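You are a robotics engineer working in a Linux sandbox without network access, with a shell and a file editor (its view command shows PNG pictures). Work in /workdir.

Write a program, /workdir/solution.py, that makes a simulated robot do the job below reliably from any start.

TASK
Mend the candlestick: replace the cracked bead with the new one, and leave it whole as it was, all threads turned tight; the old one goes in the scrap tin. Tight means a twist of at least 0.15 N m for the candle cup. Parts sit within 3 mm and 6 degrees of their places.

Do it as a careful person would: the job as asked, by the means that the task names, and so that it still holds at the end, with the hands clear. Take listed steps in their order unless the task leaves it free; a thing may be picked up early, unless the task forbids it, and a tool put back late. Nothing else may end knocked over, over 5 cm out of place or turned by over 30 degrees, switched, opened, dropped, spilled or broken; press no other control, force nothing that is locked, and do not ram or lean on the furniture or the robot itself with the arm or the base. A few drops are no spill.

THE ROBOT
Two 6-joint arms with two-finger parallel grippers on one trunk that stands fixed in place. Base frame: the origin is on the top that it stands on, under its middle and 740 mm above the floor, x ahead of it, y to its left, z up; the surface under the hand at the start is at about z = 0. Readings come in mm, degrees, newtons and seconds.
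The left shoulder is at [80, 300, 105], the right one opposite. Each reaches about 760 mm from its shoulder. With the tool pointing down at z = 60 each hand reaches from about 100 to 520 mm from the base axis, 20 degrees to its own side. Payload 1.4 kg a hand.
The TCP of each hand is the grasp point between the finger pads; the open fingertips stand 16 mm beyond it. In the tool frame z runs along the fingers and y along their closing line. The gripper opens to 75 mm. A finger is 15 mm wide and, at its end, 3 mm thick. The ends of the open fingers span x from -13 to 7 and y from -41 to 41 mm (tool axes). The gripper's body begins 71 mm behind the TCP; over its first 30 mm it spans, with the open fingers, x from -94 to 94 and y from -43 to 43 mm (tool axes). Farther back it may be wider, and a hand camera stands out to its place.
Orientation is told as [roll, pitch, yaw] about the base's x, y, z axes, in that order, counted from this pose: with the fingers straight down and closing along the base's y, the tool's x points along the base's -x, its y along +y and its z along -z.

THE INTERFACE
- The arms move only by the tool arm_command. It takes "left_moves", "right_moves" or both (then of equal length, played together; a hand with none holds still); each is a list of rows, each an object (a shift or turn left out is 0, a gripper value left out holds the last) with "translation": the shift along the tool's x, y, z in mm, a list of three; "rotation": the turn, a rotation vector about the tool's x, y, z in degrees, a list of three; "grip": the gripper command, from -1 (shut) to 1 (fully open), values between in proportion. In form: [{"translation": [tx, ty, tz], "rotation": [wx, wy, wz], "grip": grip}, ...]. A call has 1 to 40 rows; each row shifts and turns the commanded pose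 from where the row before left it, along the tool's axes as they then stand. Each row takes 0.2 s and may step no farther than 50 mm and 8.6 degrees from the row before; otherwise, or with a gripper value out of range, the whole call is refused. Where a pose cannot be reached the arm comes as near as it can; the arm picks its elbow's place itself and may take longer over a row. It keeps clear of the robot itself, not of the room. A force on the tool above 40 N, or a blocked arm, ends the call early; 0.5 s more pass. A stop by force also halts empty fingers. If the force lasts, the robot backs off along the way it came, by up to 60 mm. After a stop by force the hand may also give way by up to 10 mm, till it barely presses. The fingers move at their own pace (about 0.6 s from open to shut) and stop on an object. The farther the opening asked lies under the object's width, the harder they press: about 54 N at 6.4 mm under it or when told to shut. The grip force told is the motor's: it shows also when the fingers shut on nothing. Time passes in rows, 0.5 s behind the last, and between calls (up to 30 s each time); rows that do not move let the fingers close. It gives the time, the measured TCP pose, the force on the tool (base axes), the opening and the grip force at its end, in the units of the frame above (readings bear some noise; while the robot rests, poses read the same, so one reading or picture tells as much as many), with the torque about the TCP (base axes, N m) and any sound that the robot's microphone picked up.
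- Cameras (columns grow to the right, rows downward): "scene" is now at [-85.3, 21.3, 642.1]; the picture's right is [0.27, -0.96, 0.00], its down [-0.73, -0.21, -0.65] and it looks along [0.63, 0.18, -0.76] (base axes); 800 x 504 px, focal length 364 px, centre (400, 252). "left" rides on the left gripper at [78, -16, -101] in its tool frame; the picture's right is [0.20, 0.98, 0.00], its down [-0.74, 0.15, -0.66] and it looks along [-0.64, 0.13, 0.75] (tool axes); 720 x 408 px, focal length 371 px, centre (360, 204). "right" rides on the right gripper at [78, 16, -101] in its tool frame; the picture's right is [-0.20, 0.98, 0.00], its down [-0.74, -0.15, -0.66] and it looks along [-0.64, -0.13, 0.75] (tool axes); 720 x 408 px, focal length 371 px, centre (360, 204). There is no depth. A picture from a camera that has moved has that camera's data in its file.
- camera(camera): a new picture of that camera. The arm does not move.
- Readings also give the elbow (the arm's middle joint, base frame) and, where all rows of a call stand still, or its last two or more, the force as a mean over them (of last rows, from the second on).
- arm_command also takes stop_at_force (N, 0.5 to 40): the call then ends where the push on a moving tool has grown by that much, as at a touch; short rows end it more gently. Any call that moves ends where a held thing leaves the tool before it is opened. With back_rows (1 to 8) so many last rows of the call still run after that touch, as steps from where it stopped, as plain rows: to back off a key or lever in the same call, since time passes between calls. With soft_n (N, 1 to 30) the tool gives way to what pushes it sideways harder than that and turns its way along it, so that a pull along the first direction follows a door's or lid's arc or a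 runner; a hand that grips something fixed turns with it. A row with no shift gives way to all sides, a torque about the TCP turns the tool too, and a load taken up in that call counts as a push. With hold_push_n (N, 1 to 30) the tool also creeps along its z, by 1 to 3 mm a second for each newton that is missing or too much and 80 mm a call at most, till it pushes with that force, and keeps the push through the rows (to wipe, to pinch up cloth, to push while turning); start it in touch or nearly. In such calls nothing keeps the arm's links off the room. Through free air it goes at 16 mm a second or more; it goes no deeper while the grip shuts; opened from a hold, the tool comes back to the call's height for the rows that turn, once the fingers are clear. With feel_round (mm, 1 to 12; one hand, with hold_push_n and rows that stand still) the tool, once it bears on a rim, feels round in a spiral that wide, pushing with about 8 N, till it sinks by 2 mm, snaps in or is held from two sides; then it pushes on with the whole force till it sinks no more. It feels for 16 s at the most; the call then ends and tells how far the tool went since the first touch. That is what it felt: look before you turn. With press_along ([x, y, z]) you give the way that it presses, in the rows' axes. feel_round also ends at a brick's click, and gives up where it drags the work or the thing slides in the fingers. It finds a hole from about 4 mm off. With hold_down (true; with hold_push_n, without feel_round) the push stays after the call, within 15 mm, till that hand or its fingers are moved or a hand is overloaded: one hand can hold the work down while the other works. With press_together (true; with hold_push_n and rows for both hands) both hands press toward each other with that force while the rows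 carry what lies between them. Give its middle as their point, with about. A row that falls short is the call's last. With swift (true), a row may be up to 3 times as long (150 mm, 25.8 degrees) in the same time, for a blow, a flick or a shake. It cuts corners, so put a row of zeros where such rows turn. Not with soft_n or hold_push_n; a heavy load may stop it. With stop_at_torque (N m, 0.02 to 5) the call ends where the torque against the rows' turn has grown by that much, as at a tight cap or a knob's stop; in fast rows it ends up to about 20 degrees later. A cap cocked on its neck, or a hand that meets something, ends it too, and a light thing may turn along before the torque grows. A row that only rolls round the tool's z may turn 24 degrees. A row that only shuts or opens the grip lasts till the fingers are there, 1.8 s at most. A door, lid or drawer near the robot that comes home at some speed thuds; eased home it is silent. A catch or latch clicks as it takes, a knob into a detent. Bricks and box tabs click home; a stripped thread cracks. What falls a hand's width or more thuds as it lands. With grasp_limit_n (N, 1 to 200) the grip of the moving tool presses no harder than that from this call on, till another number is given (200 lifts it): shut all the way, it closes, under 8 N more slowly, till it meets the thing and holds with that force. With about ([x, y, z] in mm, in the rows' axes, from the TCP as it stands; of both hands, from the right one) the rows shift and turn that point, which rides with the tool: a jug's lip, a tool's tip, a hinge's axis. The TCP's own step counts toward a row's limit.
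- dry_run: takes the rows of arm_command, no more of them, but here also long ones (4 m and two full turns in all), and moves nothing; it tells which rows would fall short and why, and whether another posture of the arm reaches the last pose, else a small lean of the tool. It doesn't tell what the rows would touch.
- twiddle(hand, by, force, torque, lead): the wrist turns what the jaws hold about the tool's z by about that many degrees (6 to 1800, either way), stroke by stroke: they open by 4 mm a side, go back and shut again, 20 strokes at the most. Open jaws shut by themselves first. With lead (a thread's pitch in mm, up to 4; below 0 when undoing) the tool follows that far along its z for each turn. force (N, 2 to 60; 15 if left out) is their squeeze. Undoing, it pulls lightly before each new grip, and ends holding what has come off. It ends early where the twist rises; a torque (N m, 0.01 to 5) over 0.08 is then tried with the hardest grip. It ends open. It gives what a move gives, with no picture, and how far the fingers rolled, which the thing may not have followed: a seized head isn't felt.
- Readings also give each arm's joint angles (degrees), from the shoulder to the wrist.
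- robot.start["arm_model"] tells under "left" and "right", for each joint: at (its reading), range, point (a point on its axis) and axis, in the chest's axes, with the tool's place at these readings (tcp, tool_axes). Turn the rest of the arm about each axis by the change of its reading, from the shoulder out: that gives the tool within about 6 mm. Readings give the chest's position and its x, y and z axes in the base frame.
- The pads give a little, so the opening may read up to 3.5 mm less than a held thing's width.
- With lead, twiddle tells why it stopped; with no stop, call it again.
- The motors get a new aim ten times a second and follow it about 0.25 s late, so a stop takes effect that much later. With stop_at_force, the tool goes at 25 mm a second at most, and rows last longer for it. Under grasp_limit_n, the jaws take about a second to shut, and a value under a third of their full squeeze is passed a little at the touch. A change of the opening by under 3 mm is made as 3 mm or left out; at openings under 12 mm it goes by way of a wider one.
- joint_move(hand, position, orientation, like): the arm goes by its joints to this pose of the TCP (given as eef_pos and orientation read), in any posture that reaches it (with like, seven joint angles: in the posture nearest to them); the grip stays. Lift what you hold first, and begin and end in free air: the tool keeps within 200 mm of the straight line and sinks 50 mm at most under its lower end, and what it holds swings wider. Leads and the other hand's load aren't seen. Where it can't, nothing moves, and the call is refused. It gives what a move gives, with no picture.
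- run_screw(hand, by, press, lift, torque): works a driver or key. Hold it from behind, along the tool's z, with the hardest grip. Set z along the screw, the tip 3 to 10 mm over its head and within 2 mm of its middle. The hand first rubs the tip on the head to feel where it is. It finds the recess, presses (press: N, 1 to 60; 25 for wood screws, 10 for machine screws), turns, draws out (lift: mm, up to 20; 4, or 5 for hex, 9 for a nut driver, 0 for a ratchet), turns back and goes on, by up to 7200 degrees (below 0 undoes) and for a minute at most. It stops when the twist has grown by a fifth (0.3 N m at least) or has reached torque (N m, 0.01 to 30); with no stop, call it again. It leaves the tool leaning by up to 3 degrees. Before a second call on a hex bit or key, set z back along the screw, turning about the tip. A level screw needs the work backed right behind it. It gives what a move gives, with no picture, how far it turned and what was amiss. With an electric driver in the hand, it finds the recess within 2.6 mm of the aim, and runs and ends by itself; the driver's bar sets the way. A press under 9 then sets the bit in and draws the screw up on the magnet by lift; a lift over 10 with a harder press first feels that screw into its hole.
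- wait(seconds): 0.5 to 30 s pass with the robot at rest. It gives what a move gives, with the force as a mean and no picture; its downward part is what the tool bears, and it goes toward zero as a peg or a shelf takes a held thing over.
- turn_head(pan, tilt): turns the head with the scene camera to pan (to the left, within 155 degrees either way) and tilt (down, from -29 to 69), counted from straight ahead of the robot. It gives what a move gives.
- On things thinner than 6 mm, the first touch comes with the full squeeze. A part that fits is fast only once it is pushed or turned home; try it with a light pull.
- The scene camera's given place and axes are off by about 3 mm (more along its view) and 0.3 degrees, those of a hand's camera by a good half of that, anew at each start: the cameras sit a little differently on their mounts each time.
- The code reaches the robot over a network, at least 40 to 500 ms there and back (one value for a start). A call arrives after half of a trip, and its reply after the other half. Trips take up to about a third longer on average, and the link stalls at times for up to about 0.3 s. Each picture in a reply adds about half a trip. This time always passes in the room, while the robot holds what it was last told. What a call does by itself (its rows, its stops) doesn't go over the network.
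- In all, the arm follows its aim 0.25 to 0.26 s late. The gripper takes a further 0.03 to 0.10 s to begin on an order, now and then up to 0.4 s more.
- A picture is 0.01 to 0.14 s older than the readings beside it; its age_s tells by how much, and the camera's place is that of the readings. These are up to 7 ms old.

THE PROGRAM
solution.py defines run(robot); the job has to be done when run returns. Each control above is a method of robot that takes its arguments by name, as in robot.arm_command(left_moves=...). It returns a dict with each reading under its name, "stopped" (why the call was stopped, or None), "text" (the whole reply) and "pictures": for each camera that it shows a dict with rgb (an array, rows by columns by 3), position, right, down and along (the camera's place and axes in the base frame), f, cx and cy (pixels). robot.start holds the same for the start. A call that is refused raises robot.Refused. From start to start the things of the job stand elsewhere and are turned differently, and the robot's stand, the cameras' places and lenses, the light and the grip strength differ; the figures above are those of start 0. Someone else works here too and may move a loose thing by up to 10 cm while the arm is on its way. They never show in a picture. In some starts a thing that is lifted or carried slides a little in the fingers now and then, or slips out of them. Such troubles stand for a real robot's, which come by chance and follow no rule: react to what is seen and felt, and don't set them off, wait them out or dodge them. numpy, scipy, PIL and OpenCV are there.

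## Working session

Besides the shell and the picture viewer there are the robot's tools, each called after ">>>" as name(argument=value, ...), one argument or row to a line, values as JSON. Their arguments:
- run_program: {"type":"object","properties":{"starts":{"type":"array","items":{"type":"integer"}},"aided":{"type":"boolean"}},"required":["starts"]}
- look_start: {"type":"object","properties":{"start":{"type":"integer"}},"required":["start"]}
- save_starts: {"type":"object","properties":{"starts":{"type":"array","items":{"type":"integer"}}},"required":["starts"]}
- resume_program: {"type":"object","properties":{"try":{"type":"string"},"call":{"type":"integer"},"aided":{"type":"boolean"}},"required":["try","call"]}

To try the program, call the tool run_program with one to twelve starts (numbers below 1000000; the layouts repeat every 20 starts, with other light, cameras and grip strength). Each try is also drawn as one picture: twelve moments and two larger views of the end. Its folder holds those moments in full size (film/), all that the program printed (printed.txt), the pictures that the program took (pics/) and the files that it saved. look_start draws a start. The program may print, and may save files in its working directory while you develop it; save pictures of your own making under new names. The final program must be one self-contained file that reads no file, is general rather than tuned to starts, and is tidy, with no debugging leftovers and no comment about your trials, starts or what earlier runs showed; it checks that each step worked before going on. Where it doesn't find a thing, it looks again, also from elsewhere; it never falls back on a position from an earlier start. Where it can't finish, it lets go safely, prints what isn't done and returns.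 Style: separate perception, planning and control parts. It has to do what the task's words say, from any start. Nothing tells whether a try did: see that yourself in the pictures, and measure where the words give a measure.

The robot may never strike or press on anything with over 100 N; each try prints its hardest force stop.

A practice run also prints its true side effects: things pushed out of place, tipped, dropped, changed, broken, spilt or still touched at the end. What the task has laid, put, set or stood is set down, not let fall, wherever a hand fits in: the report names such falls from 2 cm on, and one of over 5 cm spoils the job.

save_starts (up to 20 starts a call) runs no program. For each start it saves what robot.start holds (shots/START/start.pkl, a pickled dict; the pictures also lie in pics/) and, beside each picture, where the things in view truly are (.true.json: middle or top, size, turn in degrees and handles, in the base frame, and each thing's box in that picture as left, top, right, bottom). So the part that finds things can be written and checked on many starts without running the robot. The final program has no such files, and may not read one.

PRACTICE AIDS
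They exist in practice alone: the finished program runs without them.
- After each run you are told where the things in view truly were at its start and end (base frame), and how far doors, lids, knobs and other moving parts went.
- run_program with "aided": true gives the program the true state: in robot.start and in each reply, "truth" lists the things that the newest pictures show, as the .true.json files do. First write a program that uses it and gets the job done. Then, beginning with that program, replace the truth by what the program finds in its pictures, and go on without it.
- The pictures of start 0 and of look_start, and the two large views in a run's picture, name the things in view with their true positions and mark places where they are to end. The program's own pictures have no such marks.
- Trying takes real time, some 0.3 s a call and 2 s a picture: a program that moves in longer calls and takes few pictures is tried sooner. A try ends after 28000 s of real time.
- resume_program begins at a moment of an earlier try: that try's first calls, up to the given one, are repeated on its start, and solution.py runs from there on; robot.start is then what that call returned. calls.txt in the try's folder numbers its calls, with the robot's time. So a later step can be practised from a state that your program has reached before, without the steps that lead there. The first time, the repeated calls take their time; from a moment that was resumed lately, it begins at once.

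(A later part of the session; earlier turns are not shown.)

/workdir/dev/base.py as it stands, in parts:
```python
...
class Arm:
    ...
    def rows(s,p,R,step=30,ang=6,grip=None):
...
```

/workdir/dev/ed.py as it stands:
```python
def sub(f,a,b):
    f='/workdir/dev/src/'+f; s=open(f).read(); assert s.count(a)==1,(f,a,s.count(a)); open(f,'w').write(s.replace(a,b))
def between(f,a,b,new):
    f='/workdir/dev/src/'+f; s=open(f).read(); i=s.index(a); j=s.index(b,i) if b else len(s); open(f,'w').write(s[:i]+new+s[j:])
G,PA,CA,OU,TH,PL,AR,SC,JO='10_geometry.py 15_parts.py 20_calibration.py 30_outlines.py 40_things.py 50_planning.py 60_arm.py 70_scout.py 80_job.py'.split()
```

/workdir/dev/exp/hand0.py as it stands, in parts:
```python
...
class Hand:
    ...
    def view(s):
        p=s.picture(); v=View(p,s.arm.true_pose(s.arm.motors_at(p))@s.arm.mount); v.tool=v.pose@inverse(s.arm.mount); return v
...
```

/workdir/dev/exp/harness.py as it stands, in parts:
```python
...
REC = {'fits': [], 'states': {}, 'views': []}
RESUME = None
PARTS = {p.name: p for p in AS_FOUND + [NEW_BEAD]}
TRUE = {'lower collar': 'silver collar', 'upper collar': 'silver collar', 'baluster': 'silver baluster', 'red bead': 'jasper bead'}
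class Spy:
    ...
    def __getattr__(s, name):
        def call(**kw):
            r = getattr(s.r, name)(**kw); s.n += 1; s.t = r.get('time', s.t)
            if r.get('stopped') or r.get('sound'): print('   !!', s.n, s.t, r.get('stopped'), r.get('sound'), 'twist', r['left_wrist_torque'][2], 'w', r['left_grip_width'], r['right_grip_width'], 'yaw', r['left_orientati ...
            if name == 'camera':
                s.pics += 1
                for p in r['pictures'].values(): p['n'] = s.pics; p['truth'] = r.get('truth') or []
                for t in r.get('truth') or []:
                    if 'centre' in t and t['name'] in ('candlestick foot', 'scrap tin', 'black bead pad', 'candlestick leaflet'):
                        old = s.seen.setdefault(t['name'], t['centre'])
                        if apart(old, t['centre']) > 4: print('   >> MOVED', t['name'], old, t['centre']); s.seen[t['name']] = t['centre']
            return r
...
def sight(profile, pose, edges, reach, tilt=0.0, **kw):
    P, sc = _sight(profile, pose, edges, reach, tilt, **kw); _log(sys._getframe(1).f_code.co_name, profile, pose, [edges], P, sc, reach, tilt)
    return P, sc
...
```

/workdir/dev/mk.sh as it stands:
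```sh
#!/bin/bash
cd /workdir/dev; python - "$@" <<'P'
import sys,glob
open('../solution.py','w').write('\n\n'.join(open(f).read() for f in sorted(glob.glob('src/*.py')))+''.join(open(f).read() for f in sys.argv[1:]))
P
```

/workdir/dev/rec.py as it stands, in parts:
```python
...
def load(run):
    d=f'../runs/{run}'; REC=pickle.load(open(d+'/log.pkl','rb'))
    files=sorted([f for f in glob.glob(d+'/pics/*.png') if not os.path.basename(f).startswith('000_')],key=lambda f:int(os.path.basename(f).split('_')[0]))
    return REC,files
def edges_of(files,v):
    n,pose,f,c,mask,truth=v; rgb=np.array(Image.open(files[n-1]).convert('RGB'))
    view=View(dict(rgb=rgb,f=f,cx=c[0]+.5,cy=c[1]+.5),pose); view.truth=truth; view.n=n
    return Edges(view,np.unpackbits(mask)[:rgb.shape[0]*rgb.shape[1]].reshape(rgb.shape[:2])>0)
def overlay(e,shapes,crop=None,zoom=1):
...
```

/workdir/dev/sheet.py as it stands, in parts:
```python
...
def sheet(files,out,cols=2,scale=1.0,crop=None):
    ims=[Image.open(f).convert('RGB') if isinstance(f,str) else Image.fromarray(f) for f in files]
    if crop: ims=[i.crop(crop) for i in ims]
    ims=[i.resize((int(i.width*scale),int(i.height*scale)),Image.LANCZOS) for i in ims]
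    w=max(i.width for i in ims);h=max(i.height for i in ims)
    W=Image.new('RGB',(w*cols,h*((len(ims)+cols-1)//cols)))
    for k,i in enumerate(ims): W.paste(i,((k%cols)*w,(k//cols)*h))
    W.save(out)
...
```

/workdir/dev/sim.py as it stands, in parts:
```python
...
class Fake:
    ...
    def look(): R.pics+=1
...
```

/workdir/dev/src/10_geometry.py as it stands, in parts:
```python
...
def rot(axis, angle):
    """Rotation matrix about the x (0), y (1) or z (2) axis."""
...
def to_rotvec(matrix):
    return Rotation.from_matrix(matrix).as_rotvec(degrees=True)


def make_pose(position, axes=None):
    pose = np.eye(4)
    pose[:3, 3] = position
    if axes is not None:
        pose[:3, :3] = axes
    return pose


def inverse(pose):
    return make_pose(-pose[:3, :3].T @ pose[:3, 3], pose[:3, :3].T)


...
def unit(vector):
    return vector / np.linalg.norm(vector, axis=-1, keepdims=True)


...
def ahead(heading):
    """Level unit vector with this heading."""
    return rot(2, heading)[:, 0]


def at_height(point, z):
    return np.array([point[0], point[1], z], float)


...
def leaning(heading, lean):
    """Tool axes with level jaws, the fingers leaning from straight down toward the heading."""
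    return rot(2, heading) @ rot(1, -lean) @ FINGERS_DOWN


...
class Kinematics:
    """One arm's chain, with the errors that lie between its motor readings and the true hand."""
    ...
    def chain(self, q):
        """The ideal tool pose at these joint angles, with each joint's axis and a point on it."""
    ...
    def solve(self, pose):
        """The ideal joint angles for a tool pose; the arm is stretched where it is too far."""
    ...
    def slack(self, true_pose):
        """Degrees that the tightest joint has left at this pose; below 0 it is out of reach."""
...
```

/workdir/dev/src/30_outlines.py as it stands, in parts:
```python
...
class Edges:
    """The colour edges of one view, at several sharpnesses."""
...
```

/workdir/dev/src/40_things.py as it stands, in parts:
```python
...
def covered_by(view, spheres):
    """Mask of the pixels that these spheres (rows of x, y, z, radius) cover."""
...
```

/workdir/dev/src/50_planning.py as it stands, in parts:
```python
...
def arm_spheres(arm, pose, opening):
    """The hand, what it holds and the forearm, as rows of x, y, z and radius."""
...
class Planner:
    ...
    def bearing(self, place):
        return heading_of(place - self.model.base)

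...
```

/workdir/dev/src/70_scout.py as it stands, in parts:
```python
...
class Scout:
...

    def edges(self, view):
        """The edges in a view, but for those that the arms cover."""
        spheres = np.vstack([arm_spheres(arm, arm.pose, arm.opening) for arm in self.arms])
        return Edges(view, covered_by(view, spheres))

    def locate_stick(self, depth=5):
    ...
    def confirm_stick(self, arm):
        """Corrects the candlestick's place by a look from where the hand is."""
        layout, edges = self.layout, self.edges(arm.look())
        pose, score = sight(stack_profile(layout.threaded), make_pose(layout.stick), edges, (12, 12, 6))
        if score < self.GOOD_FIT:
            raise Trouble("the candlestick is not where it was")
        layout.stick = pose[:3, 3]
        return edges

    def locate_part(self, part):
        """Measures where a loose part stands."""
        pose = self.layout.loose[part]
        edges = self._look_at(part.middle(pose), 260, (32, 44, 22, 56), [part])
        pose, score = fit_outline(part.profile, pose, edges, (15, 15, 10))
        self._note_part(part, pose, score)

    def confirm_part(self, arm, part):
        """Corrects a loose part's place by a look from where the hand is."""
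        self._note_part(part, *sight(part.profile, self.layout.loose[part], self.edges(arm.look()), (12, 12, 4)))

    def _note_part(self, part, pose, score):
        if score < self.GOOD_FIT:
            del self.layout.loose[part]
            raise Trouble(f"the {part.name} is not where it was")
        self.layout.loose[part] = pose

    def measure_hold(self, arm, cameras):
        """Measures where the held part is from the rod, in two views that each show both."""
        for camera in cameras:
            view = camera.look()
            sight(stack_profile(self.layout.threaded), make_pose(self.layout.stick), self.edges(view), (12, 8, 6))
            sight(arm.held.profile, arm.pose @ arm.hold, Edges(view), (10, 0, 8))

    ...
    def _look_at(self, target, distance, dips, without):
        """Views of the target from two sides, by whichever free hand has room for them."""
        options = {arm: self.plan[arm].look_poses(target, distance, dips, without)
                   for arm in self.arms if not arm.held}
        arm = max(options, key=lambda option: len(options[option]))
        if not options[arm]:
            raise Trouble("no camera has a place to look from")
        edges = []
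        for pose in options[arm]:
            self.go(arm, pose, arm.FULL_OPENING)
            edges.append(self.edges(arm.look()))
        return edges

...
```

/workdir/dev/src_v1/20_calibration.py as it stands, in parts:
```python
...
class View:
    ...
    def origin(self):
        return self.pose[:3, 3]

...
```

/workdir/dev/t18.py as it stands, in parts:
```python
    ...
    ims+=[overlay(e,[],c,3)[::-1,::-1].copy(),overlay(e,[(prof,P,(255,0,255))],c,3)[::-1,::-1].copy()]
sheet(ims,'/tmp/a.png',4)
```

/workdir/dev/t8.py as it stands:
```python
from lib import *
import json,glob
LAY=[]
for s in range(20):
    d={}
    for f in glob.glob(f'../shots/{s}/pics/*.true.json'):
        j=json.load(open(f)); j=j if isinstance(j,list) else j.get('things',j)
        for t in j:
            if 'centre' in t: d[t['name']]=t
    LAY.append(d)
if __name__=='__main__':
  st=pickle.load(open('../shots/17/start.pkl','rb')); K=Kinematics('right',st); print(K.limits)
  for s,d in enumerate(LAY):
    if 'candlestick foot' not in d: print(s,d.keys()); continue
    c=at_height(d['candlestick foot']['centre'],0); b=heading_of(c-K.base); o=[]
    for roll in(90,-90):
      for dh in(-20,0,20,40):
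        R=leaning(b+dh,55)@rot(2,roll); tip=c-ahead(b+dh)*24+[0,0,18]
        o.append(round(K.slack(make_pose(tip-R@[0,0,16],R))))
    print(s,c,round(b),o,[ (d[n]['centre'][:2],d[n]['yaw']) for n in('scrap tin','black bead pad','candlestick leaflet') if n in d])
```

```bash
cd /workdir/dev; cat lib.py sheet.py sim.py simall.sh t19.py; cat ../runs/027_start2/printed.txt | cut -c1-220
```

```text
import glob,os
_d=os.path.dirname(os.path.abspath(__file__))
exec(compile(''.join(open(f).read() for f in sorted(glob.glob(_d+'/src/*.py'))),'solution_src','exec'))
import pickle,time,sys
np.set_printoptions(suppress=True,linewidth=200,precision=2)
import sys
from PIL import Image
def sheet(files,out,cols=2,scale=1.0,crop=None):
    ims=[Image.open(f).convert('RGB') if isinstance(f,str) else Image.fromarray(f) for f in files]
    if crop: ims=[i.crop(crop) for i in ims]
    ims=[i.resize((int(i.width*scale),int(i.height*scale)),Image.LANCZOS) for i in ims]
    w=max(i.width for i in ims);h=max(i.height for i in ims)
    W=Image.new('RGB',(w*cols,h*((len(ims)+cols-1)//cols)))
    for k,i in enumerate(ims): W.paste(i,((k%cols)*w,(k//cols)*h))
    W.save(out)
if __name__=='__main__':
    sheet(sys.argv[4:],sys.argv[1],int(sys.argv[2]),float(sys.argv[3]))
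"""Offline planner test: a kinematic robot, with perception replaced by the layout's truth."""
from t8 import *
import traceback
class Fake:
    class Refused(Exception): pass
    def __init__(s,seed):
        s.start=dict(pickle.load(open(f'../shots/{seed%20}/start.pkl','rb'))); s.r=dict(s.start,stopped=None,text=''); s.calls=0; s.rows=0; s.pics=0
        s.P={k:read_tool_pose(s.start,k) for k in('left','right')}; s.M=None; s.turn=0
    def arm_command(s,left_moves=None,right_moves=None,**kw):
        k='left' if left_moves else 'right'; s.calls+=1; r=dict(s.r,stopped=None); h0=heading_of(s.P[k][:3,2])
        for row in left_moves or right_moves:
            s.rows+=1; s.P[k]=s.P[k]@make_pose(row.get('translation',[0,0,0]),from_rotvec(row.get('rotation',[0,0,0])))
            if 'grip' in row: r[k+'_grip_width']=(row['grip']+1)*37.5+(10 if 'grasp_limit_n' in kw else 0)
        if 'stop_at_torque' in kw:
            s.turn+=abs(h0-heading_of(s.P[k][:3,2]))
            if s.turn>1460: r['stopped']='torque'
        r[k+'_eef_pos']=s.P[k][:3,3]; r[k+'_orientation']=Rotation.from_matrix(s.P[k][:3,:3]@FINGERS_DOWN).as_euler('xyz',degrees=True); s.r=r; return r
def world(seed,moves=None):
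    d=LAY[seed%20]; R=Fake(seed); M=Mender(R); S=M.scout; lay=M.layout; t=d['candlestick leaflet']
    lay.leaflet=make_pose(t['centre'],rot(2,t['yaw']+90)@rot(1,30)@np.array([[0,0,1],[-1,0,0],[0,-1,0.]]))
    T=lay.tabletop; T.bare[:]=(T.points[...,1]<(535 if seed%20==9 else 605))&(T.points[...,0]<640)&(T.points[...,0]>-50)
    g=lambda n,z=0: at_height(d[n]['centre'],z)+(moves or {}).get(n,0)
    lay.loose[NEW_BEAD]=make_pose(g('black bead pad',8)); lay.stick,lay.tin,lay.pad=g('candlestick foot'),g('scrap tin'),g('black bead pad')
    def look(): R.pics+=1
    for a in S.arms:
        a.look=look; a.friction=a.FRICTION=np.full(6,1e-3); a.BACKLASH=np.zeros(6); a._give=lambda m:np.zeros(6)
        a.move(S.plan[a].swing(a.goal_pose,S.plan[a].high_pose(35)))
    S.edges=lambda v:None; S.locate_tin=lambda:None; S.measure_hold=lambda a,w:(look(),look()); M._feel_for_hole=lambda a,p:None
    return R,M
fit_outline=lambda prof,pose,*a,**k:(pose,.6); sight=fit_outline; sits_on_rod=shows_tin=lambda *a:True
import lib
for n in('fit_outline','sight','sits_on_rod','shows_tin'): setattr(lib,n,globals()[n])
def chart(lay,s):
    im=np.full((260,380,3),255,np.uint8); px=lambda p:(int((650-p[1])/2.5),int((600-p[0])/2.5))
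    for x,y,r,t in lay.posts(['table']): cv2.circle(im,px((x,y)),int(r/2.5),(0,0,0),1)
    cv2.line(im,*[px(apply(lay.leaflet,[x,150,0])) for x in(-210,210)],(255,0,0),2)
    for k,p in enumerate(list(lay.loose.values())[1:]): cv2.putText(im,str(k),px(p[:3,3]+[-10,10,0]),0,.4,(0,0,255))
    cv2.putText(im,str(s),(3,15),0,.5,(0,0,0)); cv2.rectangle(im,(0,0),(379,259),(0,0,0)); return im
def one(seed,moves=None):
    R,M=world(seed,moves); t0=time.time(); notes=[]; slow=[]
    for a,p in M.plan.items():
        def wrap(p=p,f=p.route,w=p.watch_pose,st=p.stroke):
            def route(g,o):
                t=time.time(); r=f(g,o); slow.append((round(time.time()-t,1),len(r or []),(round(min(p.gaps([g],o)[0],99)),sys._getframe(2).f_code.co_name))); return r
            def watch(o):
                r=w(o)
                notes.append(None if r is None else round(heading_of(r[:3,2])-heading_of(o[0][:3,2])))
                return r
            def stroke():
                r=st(); notes.append(r and ('stroke',round(r[1]-r[0]))); return r
            p.route,p.watch_pose,p.stroke=route,watch,stroke
        wrap()
    try:
        M.scout.locate_stick(); n=0
        while not M.done:
            M.next_step(); n+=1; assert n<60
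            if M.scrapped and not hasattr(M,'im'): M.im=chart(M.layout,seed); cv2.imwrite(f'/tmp/lay{seed}.png',M.im)
        res='ok'
    except Trouble as e: res=f'FAIL {e} threaded {len(M.layout.threaded)} '+' '.join(f.name for f in traceback.extract_tb(e.__traceback__)[2:4])
    print(seed,M.layout.stick[:2],res,R.calls,R.rows,R.pics,notes,'slowest',max(slow or [0]),'legs',max([s[1] for s in slow]+[0]),'gap',min([s[2] for s in slow]+[(99,'')]),round(time.time()-t0),flush=True)
if __name__=='__main__':
    for s in map(int,sys.argv[1:]): one(s)
(OMP_NUM_THREADS=1 python sim.py 0 1 2 3 4 5 6 7 8 9 > /tmp/s1 2>&1 &  OMP_NUM_THREADS=1 python sim.py 10 11 12 13 14 15 16 17 18 19 > /tmp/s2 2>&1; wait); cat /tmp/s1 /tmp/s2
from sim import *
def why(P,pose,others=()):
    sp=arm_spheres(P.arm,pose,75); lay=P.layout; posts=lay.posts()
    aside=np.linalg.norm(sp[:,None,:2]-posts[:,:2],axis=2)-posts[:,2]; g=np.hypot(np.maximum(aside,0),np.maximum(sp[:,None,2]-posts[:,3],0))-sp[:,3:4]
    i,j=np.unravel_index(g.argmin(),g.shape)
    return f'slack {P.model.slack(pose):.0f} q {P.model.motors_for(pose).round()} post {g.min():.0f} sphere {i} {posts[j].round()} all {P.gaps([pose],75,(),others)[0]:.0f}'
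R,M=world(10); L,Rt=M.arms; lay=M.layout; lay.threaded=[]; L.held=NEW_BEAD; L.hold=upright_grip(NEW_BEAD)
h=M._heading_at_rod(L,NEW_BEAD,L.hold,lay.seat(0)); print(h); M.go(L,carrying(L.hold,lay.stick+192*UP,h)); seated=carrying(L.hold,lay.seat(0),h)
P=M.plan[Rt]; eye=P.model.mount[:3,3]
for rel in range(70,170,15):
  for dip in(12,24,36):
    ax=leaning(h+rel,57-dip); pose=make_pose(lay.stick+150*UP-ax@(eye+240*unit(np.array([5.5,0,14.7])-eye)),ax)
    print(rel,dip,why(P,pose,[seated]))
R,M=world(2); lay=M.layout; P=M.plan[M.left]; eye=P.model.mount[:3,3]
for off in range(-85,86,28):
  for dip in(22,34,46):
    ax=leaning(P.bearing(lay.stick)+off,57-dip); pose=make_pose(lay.stick+85*UP-ax@(eye+290*unit(np.array([5.5,0,14.7])-eye)),ax)
    print(off,dip,why(P,pose))
print(P.model.limits)
for s,d in enumerate(LAY): print(s,[d[n]['centre'][:2] for n in('candlestick foot','scrap tin','black bead pad','candlestick leaflet')])
[0 0s] mend
[0 0s] calibrate
   {'left': array([-0.1,  0.4,  0.9,  1.3, -0.2,  2.8, -5.4, -0.6,  1.2,  0.5, -0. , -0. , -0. ,  0. , -0.2]), 'right': array([ 0.4,  0.6,  0. ,  0.8,  1.2,  2.9, -8. , -3.1,  1. ,  0.3,  0.1, -0.3,  0.2,  0.2,  0. ])} [
[48 76s] survey
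[48 76s] _search_stick
[50 76s] _search_new_bead
   locate_stick #[25] 0.40 at [179.7 154.   -3. ] d [ 0.7  5.  -3. ] turn  | candlestick foot err [-13.3   2.   -3. ] t0 y-61.0
[54 96s] carry_on
[54 96s] unscrew_cup
[54 96s] _hold_foot 
   confirm_stick #[27] 0.45 at [181.9 152.2  -0.5] d [ 2.2 -1.8 -0.5] turn  | candlestick foot err [-11.1   0.2  -0.5] t0 y-61.0
   confirm_stick #[28] 0.26 at [189.4 144.7  -1.9] d [ 7.5 -7.5 -1.4] turn  | candlestick foot err [-3.6 -7.3 -1.9] t0 y-61.0
Trouble: the candlestick is not where it was.
[64 118s] recover
   locate_stick #[29] 0.40 at [179.7 153.9   0.2] d [-2.2  1.7  0.2] turn  | candlestick foot err [-13.3   1.9   0.2] t0 y-61.0
[69 140s] unscrew_cup
[69 140s] _hold_foot 
   confirm_stick #[30] 0.44 at [182.  152.   -0.5] d [ 2.3 -1.9 -0.6] turn  | candlestick foot err [-11.    0.   -0.5] t0 y-61.0
   confirm_stick #[31] 0.24 at [189.2 143.7  -2. ] d [ 7.2 -8.4 -1.5] turn  | candlestick foot err [-3.8 -8.3 -2. ] t0 y-61.0
Trouble: the candlestick is not where it was.
[77 158s] recover
   locate_stick #[32] 0.40 at [179.5 153.9   0.2] d [-2.5  1.9  0.2] turn  | candlestick foot err [-13.5   1.9   0.2] t0 y-61.0
[82 181s] unscrew_cup
[82 181s] _hold_foot 
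   confirm_stick #[33] 0.44 at [181.9 152.1  -0.7] d [ 2.4 -1.8 -0.9] turn  | candlestick foot err [-11.1   0.1  -0.7] t0 y-61.0
   confirm_stick #[34] 0.27 at [188.3 144.6  -1.7] d [ 6.4 -7.6 -1. ] turn  | candlestick foot err [-4.7 -7.4 -1.7] t0 y-61.0
Trouble: the candlestick is not where it was.
[91 200s] recover
   locate_stick #[35] 0.40 at [179.6 153.7   0. ] d [-2.3  1.6  0. ] turn  | candlestick foot err [-13.4   1.7   0. ] t0 y-61.0
END 96 222.9 35 cpu 19
```

```bash
cd /workdir/dev; cat > t20.py <<'E'
from rec import *
ims=[]
for run,idx in (('027_start2',[0,1,2]),('027_start3',[0,1,2])):
    REC,files=load(run)
    for i in idx:
        f=REC['fits'][i]; e=edges_of(files,f['views'][0]); ims.append(overlay(e,[(f['profile'],f['pose'],(0,255,0))]))
sheet(ims,'/tmp/a.png',2,1.0)
E
python t20.py
```

```text
(no output)
```

View /tmp/a.png

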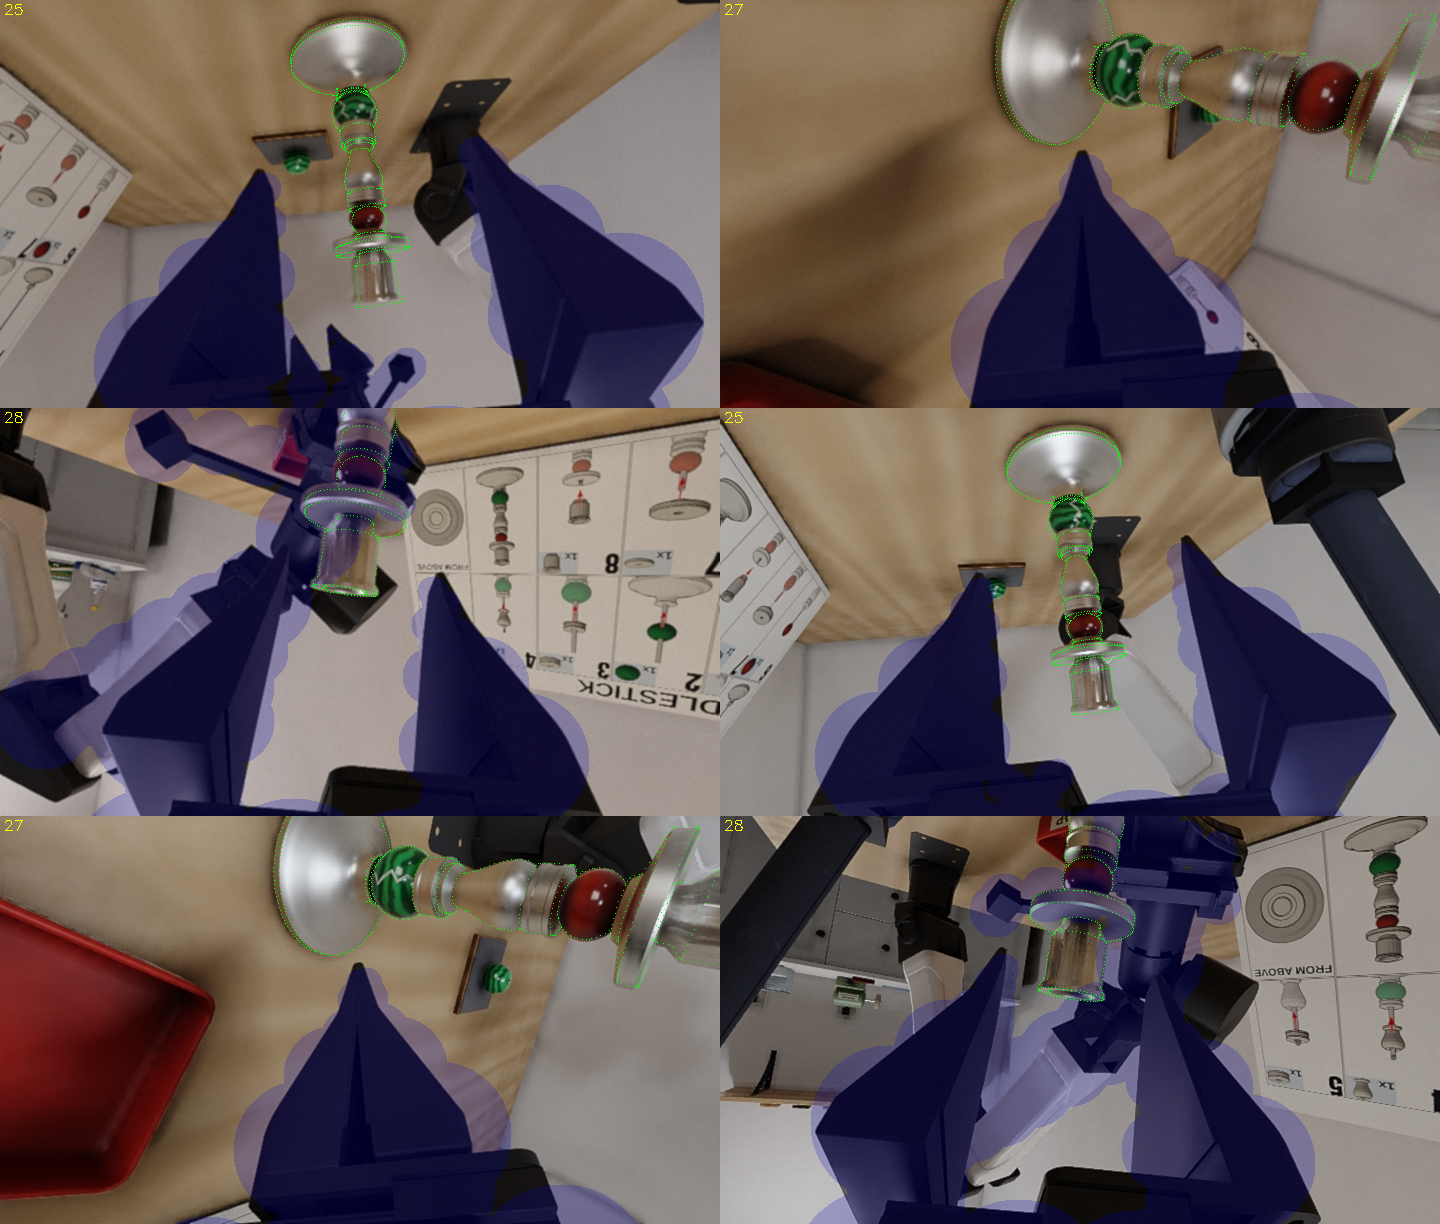

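```bash
cd /workdir/dev; cat > t21.py <<'E'
from rec import *
class A: pass
def cov(view,spheres,target):
    keep=np.linalg.norm(spheres[:,:3]-view.origin,axis=1)<np.linalg.norm(target-view.origin)
    return covered_by(view,spheres[keep])
ims=[]
for run,idx in (('027_start2',[2,5]),('027_start3',[2])):
    REC,files=load(run); st=REC['states'][54]
    for i in idx:
        f=REC['fits'][i]; e=edges_of(files,f['views'][0])
        sp=[]
        for side,K,(pose,op,held,hold) in zip(('left','right'),('KL','KR'),f['arms']):
            a=A(); a.model=Kinematics(side,REC['start']); vars(a.model).update(st[K]); a.held=None; sp.append(arm_spheres(a,pose,op))
        e=Edges(e.view,cov(e.view,np.vstack(sp),f['guess'][:3,3]+[0,0,150]))
        P,sc=sight(f['profile'],f['guess'],e,(12,12,6)); print(P[:3,3],sc,f['guess'][:3,3],f['truth']['centre'], e.view.origin)
        ims.append(overlay(e,[(f['profile'],P,(0,255,0))],(P[:3,3]+[0,0,165],240,240),3))
sheet(ims,'/tmp/a.png',3,.7)
E
python t21.py; python - <<'E'
import pickle
R=pickle.load(open('/workdir/runs/027_start3/log.pkl','rb')) if 0 else None
E
grep -n -i "reach" -r ../runs/027_start3/*.txt | head; ls ../runs/027_start3
```

```text
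[182.27 149.95  -1.  ] 0.5218895931882103 [181.85 152.17  -0.5 ] [193.0, 152.0, 85.0] [ 53.41 282.97 222.12]
[181.68 148.75  -0.97] 0.5283049420304361 [181.97 152.02  -0.47] [193.0, 152.0, 85.0] [ 53.97 281.56 222.67]
[123.37 105.8   -3.12] 0.5662669748952676 [122.56 109.54  -1.  ] [127.0, 107.0, 85.0] [ 49.6  276.89 224.15]
calls.txt
film
film.png
log.pkl
pics
printed.txt
solution.py
```

View /tmp/a.png

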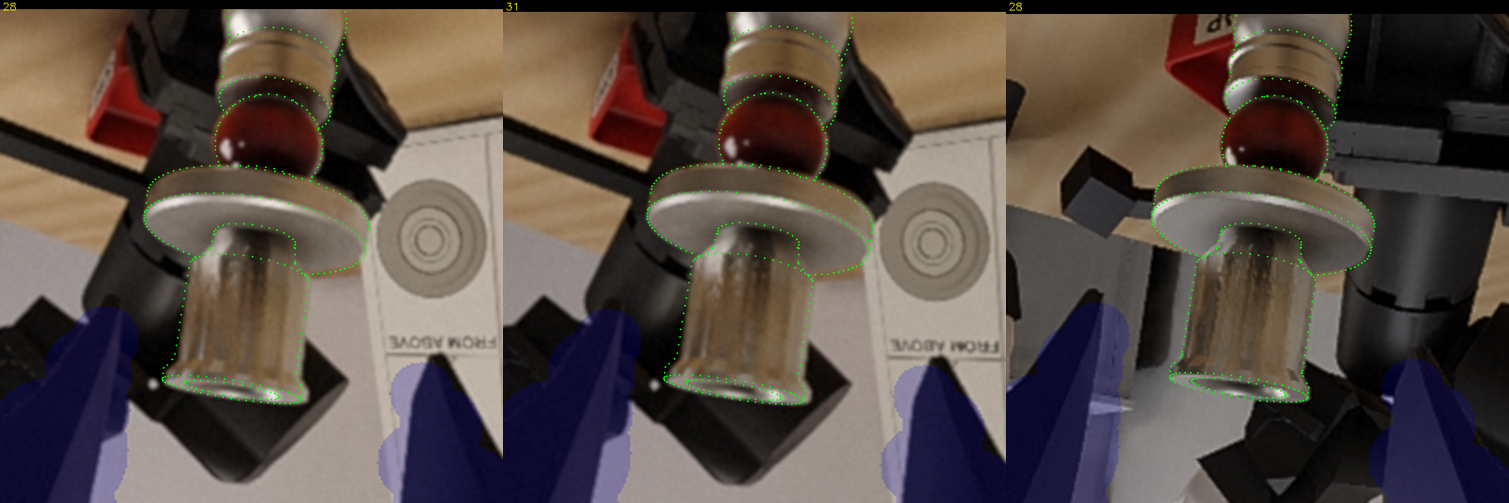

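```bash
cd /workdir/dev; cat > /tmp/e.py <<'E'
from ed import *
sub(SC,'''    def edges(self, view):
        """The edges in a view, but for those that the arms cover."""
        spheres = np.vstack([arm_spheres(arm, arm.pose, arm.opening) for arm in self.arms])
        return Edges(view, covered_by(view, spheres))
''','''    def edges(self, view, target=None):
        """The edges in a view, but for those that the arms cover: all of them, or those before a target."""
        spheres = np.vstack([arm_spheres(arm, arm.pose, arm.opening) for arm in self.arms])
        if target is not None:
            spheres = spheres[(spheres[:, :2] - target[:2]) @ unit(target[:2] - view.origin[:2]) < 10]
        return Edges(view, covered_by(view, spheres))
''')
sub(SC,"self.layout, self.edges(arm.look())","self.layout, self.edges(arm.look(), self.layout.stick)")
sub(SC,'''        self._note_part(part, *sight(part.profile, self.layout.loose[part], self.edges(arm.look()), (12, 12, 4)))''','''        pose = self.layout.loose[part]
        self._note_part(part, *sight(part.profile, pose, self.edges(arm.look(), pose[:3, 3]), (12, 12, 4)))''')
sub(SC,"self.edges(view), (12, 8, 6))","self.edges(view, self.layout.stick), (12, 8, 6))")
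sub(SC,"edges.append(self.edges(arm.look()))","edges.append(self.edges(arm.look(), target))")
E
PYTHONPATH=. python /tmp/e.py
python - <<'E'
s=open('/workdir/dev/exp/harness.py').read()
s=s.replace("            if name == 'camera':","            if 'out of reach' in r.get('text', ''): print('   !! REACH', s.n, r['text'][:900], [len(v) for v in kw.values() if isinstance(v, list)])\n            if name == 'camera':")
s=s.replace("RESUME = None","RESUME = None\n#RESUME#")
open('/workdir/dev/exp/harness.py','w').write(s)
E
cat > mkr.sh <<'E'
#!/bin/bash
# mkr.sh "('027_start3', 155)"  -> harness with resume
cd /workdir/dev; python - "$1" <<'P'
import sys
open('/tmp/h.py','w').write(open('exp/harness.py').read().replace('#RESUME#','RESUME = '+sys.argv[1]))
P
./mk.sh ${2:-} /tmp/h.py
E
chmod +x mkr.sh; ./mkr.sh "('027_start3', 155)"
```

```text
(no output)
```

>>> resume_program(
  try="027_start3",
  call=155,
  aided=true,
)

```text
start 3: the program ran to its end; ended at 418 s after 15 calls; force stops 0; side effects: none; picture: runs/028_start3/film.png
truly, at the start (base frame, mm): candlestick foot middle [127.0, 107.0, 85.0], turned -104.0 degrees; silver collar middle [127.0, 107.0, 70.0], turned -104.0 degrees; silver baluster middle [127.0, 107.0, 96.0], turned -104.0 degrees; silver collar middle [127.0, 107.0, 122.0], turned -104.0 degrees; drip pan middle [127.0, 107.0, 155.0], turned -104.0 degrees; candle cup middle [127.0, 107.0, 180.0], turned -104.0 degrees; cracked bead middle [127.0, 107.0, 50.0], turned -104.0 degrees; stick tin top [204.0, -48.0, 4.0], turned -117.0 degrees; candlestick leaflet middle [470.0, 174.0, 133.0], turned -104.0 degrees; black bead pad middle [199.0, 367.0, 4.0], turned -92.0 degrees; scrap tin middle [204.0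, -48.0, 14.0], turned -117.0 degrees
truly, at the end (base frame, mm): candlestick foot middle [127.0, 108.0, 85.0], turned -103.0 degrees; new bead middle [199.0, 367.0, 22.0], turned -92.0 degrees; silver collar middle [127.0, 108.0, 70.0], turned -103.0 degrees; silver baluster middle [127.0, 108.0, 96.0], turned -103.0 degrees; silver collar middle [127.0, 108.0, 122.0], turned -103.0 degrees; jasper bead middle [127.0, 108.0, 138.0], turned -103.0 degrees; drip pan middle [405.0, 474.0, 7.0], turned -4.0 degrees; candle cup middle [292.0, 104.0, 19.0], turned -68.0 degrees; cracked bead middle [127.0, 108.0, 50.0], turned -103.0 degrees; scrap tin middle [204.0, -48.0, 14.0], turned -117.0 degrees; black bead pad middle [199.0, 367.0, 4.0], turned -92.0 degrees; candlestick leaflet middle [470.0, 174.0, 133.0], turned -104.0 degrees
 0.0], [0.0, 1.0, 0.0], [0.0, 0.0,  [4]
Trouble: the left arm fell short.
[157 351s] recover
   locate_stick #[1] 0.55 at [119.6 110.3   0.2] d [-2.3  3.8  0.2] turn  | candlestick foot err [-7.4  2.3  0.2] t0 y-103.0
[160 364s] take_from_rod left
   !! REACH 162 time: 377.6
left_eef_pos: [122.6, 174.6, 167.2]
left_orientation: [-2.2, -44.4, -64.0]
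left_wrist_force: [0.4, 0.1, 2.1]
left_wrist_torque: [-0.02, 0.04, -0.02]
left_grip_width: 48.1
left_finger_force: 0.0
left_joint angles: [55.8, -60.2, 0.0, 131.9, 64.5, 82.1, -5.9]
left_elbow: [-57.9, 472.9, 236.0]
left hand out of reach, approached as far as the arm can: row 21 (row 21: the arm would meet the robot's body; short by 4.0 mm and 1.0 degrees)
right_eef_pos: [248.0, -437.0, 267.1]
right_orientation: [0.4, -44.1, -38.3]
right_wrist_force: [0.3, -0.4, -0.7]
right_wrist_torque: [-0.05, -0.02, -0.01]
right_grip_width: 75.0
right_finger_force: 0.0
right_joint angles: [-35.2, -30.5, 0.0, 101.1, 65.4, 91.7, 2.2]
right_elbow: [-32.9, -234.0, 331.9]
left joints allow a turn about the tool's z of: [0.0, -120.0]
chest position: [-0.2, -0.1, 105.1]
chest axes: [[1.0, 0.0, 0.0], [0.0, 1.0, 0.0], [0.0, [25]
Trouble: the left arm fell short.
[162 378s] recover
   locate_stick #[2] 0.55 at [119.5 110.8  -0.2] d [-0.2  0.5 -0.2] turn  | candlestick foot err [-7.5  2.8 -0.2] t0 y-103.0
[165 391s] take_from_rod left
   !! REACH 167 time: 404.5
left_eef_pos: [120.8, 177.3, 167.5]
left_orientation: [-2.3, -44.9, -64.9]
left_wrist_force: [-0.4, 0.7, 1.5]
left_wrist_torque: [0.01, 0.01, -0.02]
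left_grip_width: 48.1
left_finger_force: 0.0
left_joint angles: [53.9, -61.2, 0.0, 132.0, 65.1, 80.0, -7.9]
left_elbow: [-64.1, 471.0, 232.0]
left hand out of reach, approached as far as the arm can: row 22 (row 22: the arm would meet the robot's body; short by 9.0 mm and 3.0 degrees)
right_eef_pos: [250.2, -437.1, 266.9]
right_orientation: [0.5, -43.8, -37.8]
right_wrist_force: [0.7, 0.3, -1.1]
right_wrist_torque: [0.0, -0.06, 0.0]
right_grip_width: 75.0
right_finger_force: 0.0
right_joint angles: [-35.2, -30.0, 0.0, 100.8, 65.4, 91.3, 1.9]
right_elbow: [-31.0, -236.0, 334.0]
left joints allow a turn about the tool's z of: [0.0, -110.0]
chest position: [-0.2, -0.1, 105.1]
chest axes: [[1.0, 0.0, 0.0], [0.0, 1.0, 0.0], [0.0, 0.0, [25]
Trouble: the left arm fell short.
[167 404s] recover
   locate_stick #[3] 0.54 at [119.5 111.4  -0.5] d [ 0.   0.6 -0.5] turn  | candlestick foot err [-7.5  3.4 -0.5] t0 y-103.0
END 170 417.8 3 cpu 2
```

```bash
cd /workdir/dev; cat > exp/e18.py <<'E'


def probe(M):
    rng = np.random.default_rng(1); out = []
    for arm in (M.left, M.right):
        K = arm.model; P = M.plan[arm]
        for n in range(130 if arm is M.left else 50):
            while True:
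                if n % 3 == 2:
                    place = np.array([rng.uniform(-20, 160), rng.uniform(-60, 200) * K.sign, rng.uniform(40, 330)]); b = P.bearing(place)
                else:
                    b = rng.uniform(-85, 60) * K.sign; place = at_height(K.base + rng.uniform(60, 200) * ahead(b), rng.uniform(20, 230))
                pose = make_pose(place, leaning(b + rng.uniform(-50, 50), rng.uniform(15, 65)) @ rot(2, rng.choice([0, 0, 0, 90])))
                if K.slack(pose) > 3: break
            a, z = K.solve(arm.aim), K.solve(pose)
            shares = np.r_[np.linspace(0, .6, 13)[1:], np.linspace(.6, 1, 29)[1:]]
            qs = [a + (z - a) * s for s in shares]; last = arm.aim; rows = []
            for q in qs:
                T = K.chain(q)[0]; d = inverse(last) @ T; last = T
                rows.append(dict(translation=d[:3, 3].tolist(), rotation=to_rotvec(d[:3, :3]).tolist()))
            try: r = M.robot.dry_run(**{arm.side + '_moves': rows})
            except Exception as e: print('ref', e); continue
            out.append((arm.side, np.array(qs), r['text']))
            if n < 4: print(r['text'][:500], list(r))
    REC['probe'] = out
E
python - <<'E'
s=open('/workdir/dev/mkr.sh').read()
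s=s.replace("./mk.sh ${2:-} /tmp/h.py","./mk.sh ${2:-} /tmp/h.py")
E
./mkr.sh "('027_start3', 155, probe)" exp/e18.py
```

```text
(no output)
```

>>> resume_program(
  try="027_start3",
  call=155,
  aided=true,
)

```text
start 3: the program ran to its end; ended at 390 s after 180 calls; force stops 0; side effects: none; picture: runs/029_start3/film.png
truly, at the start (base frame, mm): candlestick foot middle [127.0, 107.0, 85.0], turned -104.0 degrees; silver collar middle [127.0, 107.0, 70.0], turned -104.0 degrees; silver baluster middle [127.0, 107.0, 96.0], turned -104.0 degrees; silver collar middle [127.0, 107.0, 122.0], turned -104.0 degrees; drip pan middle [127.0, 107.0, 155.0], turned -104.0 degrees; candle cup middle [127.0, 107.0, 180.0], turned -104.0 degrees; cracked bead middle [127.0, 107.0, 50.0], turned -104.0 degrees; stick tin top [204.0, -48.0, 4.0], turned -117.0 degrees; candlestick leaflet middle [470.0, 174.0, 133.0], turned -104.0 degrees; black bead pad middle [199.0, 367.0, 4.0], turned -92.0 degrees; scrap tin middle [204.0, -48.0, 14.0], turned -117.0 degrees
truly, at the end (base frame, mm): candlestick foot middle [127.0, 108.0, 85.0], turned -103.0 degrees; new bead middle [199.0, 367.0, 22.0], turned -92.0 degrees; silver collar middle [127.0, 108.0, 70.0], turned -103.0 degrees; silver baluster middle [127.0, 108.0, 96.0], turned -103.0 degrees; silver collar middle [127.0, 108.0, 122.0], turned -103.0 degrees; jasper bead middle [127.0, 108.0, 138.0], turned -103.0 degrees; drip pan middle [405.0, 474.0, 7.0], turned -4.0 degrees; candle cup middle [292.0, 104.0, 19.0], turned -68.0 degrees; cracked bead middle [127.0, 108.0, 50.0], turned -103.0 degrees; stick tin top [204.0, -48.0, 4.0], turned -117.0 degrees; black bead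 pad middle [199.0, 367.0, 4.0], turned -92.0 degrees; candlestick leaflet middle [470.0, 174.0, 133.0], turned -104.0 degrees
every row is in reach ['stopped', 'text', 'every row is in reach', 'truth', 'pictures']
left hand would fall short: row 11, 12, 13, 14, 15, 16, 17, 18, 19, 20, 21, 22, 23, 24, 25, 26, 27, 28, 29, 30, 31, 32, 33, 34, 35, 36, 37, 38, 39, 40 (row 11: the arm would meet the robot's body; short by 22.0 mm and 7.0 degrees; no clear posture reaches the last pose from here; it does with the tool turned by [-7.0, -13.0, 0.0] degrees about the base axes) ['stopped', 'text', 'left hand would fall short', 'truth', 'pictures']
left hand would fall short: row 39, 40 (row 39: the arm would meet the robot's body; short by 7.0 mm and 1.0 degrees; no clear posture reaches the last pose from here; it does with the tool turned by [-5.0, 12.0, -7.0] degrees about the base axes) ['stopped', 'text', 'left hand would fall short', 'truth', 'pictures']
every row is in reach ['stopped', 'text', 'every row is in reach', 'truth', 'pictures']
right hand would fall short: row 20, 21, 22, 23, 24, 25, 26, 27, 28, 29, 30, 31, 32, 33, 34, 35, 36, 37, 38, 39, 40 (row 20: the arm would meet the robot's body; short by 4.0 mm and 1.0 degrees; no clear posture reaches the last pose from here) ['stopped', 'text', 'right hand would fall short', 'truth', 'pictures']
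every row is in reach ['stopped', 'text', 'every row is in reach', 'truth', 'pictures']
every row is in reach ['stopped', 'text', 'every row is in reach', 'truth', 'pictures']
every row is in reach ['stopped', 'text', 'every row is in reach', 'truth', 'pictures']
END 335 0 0 cpu 2
```

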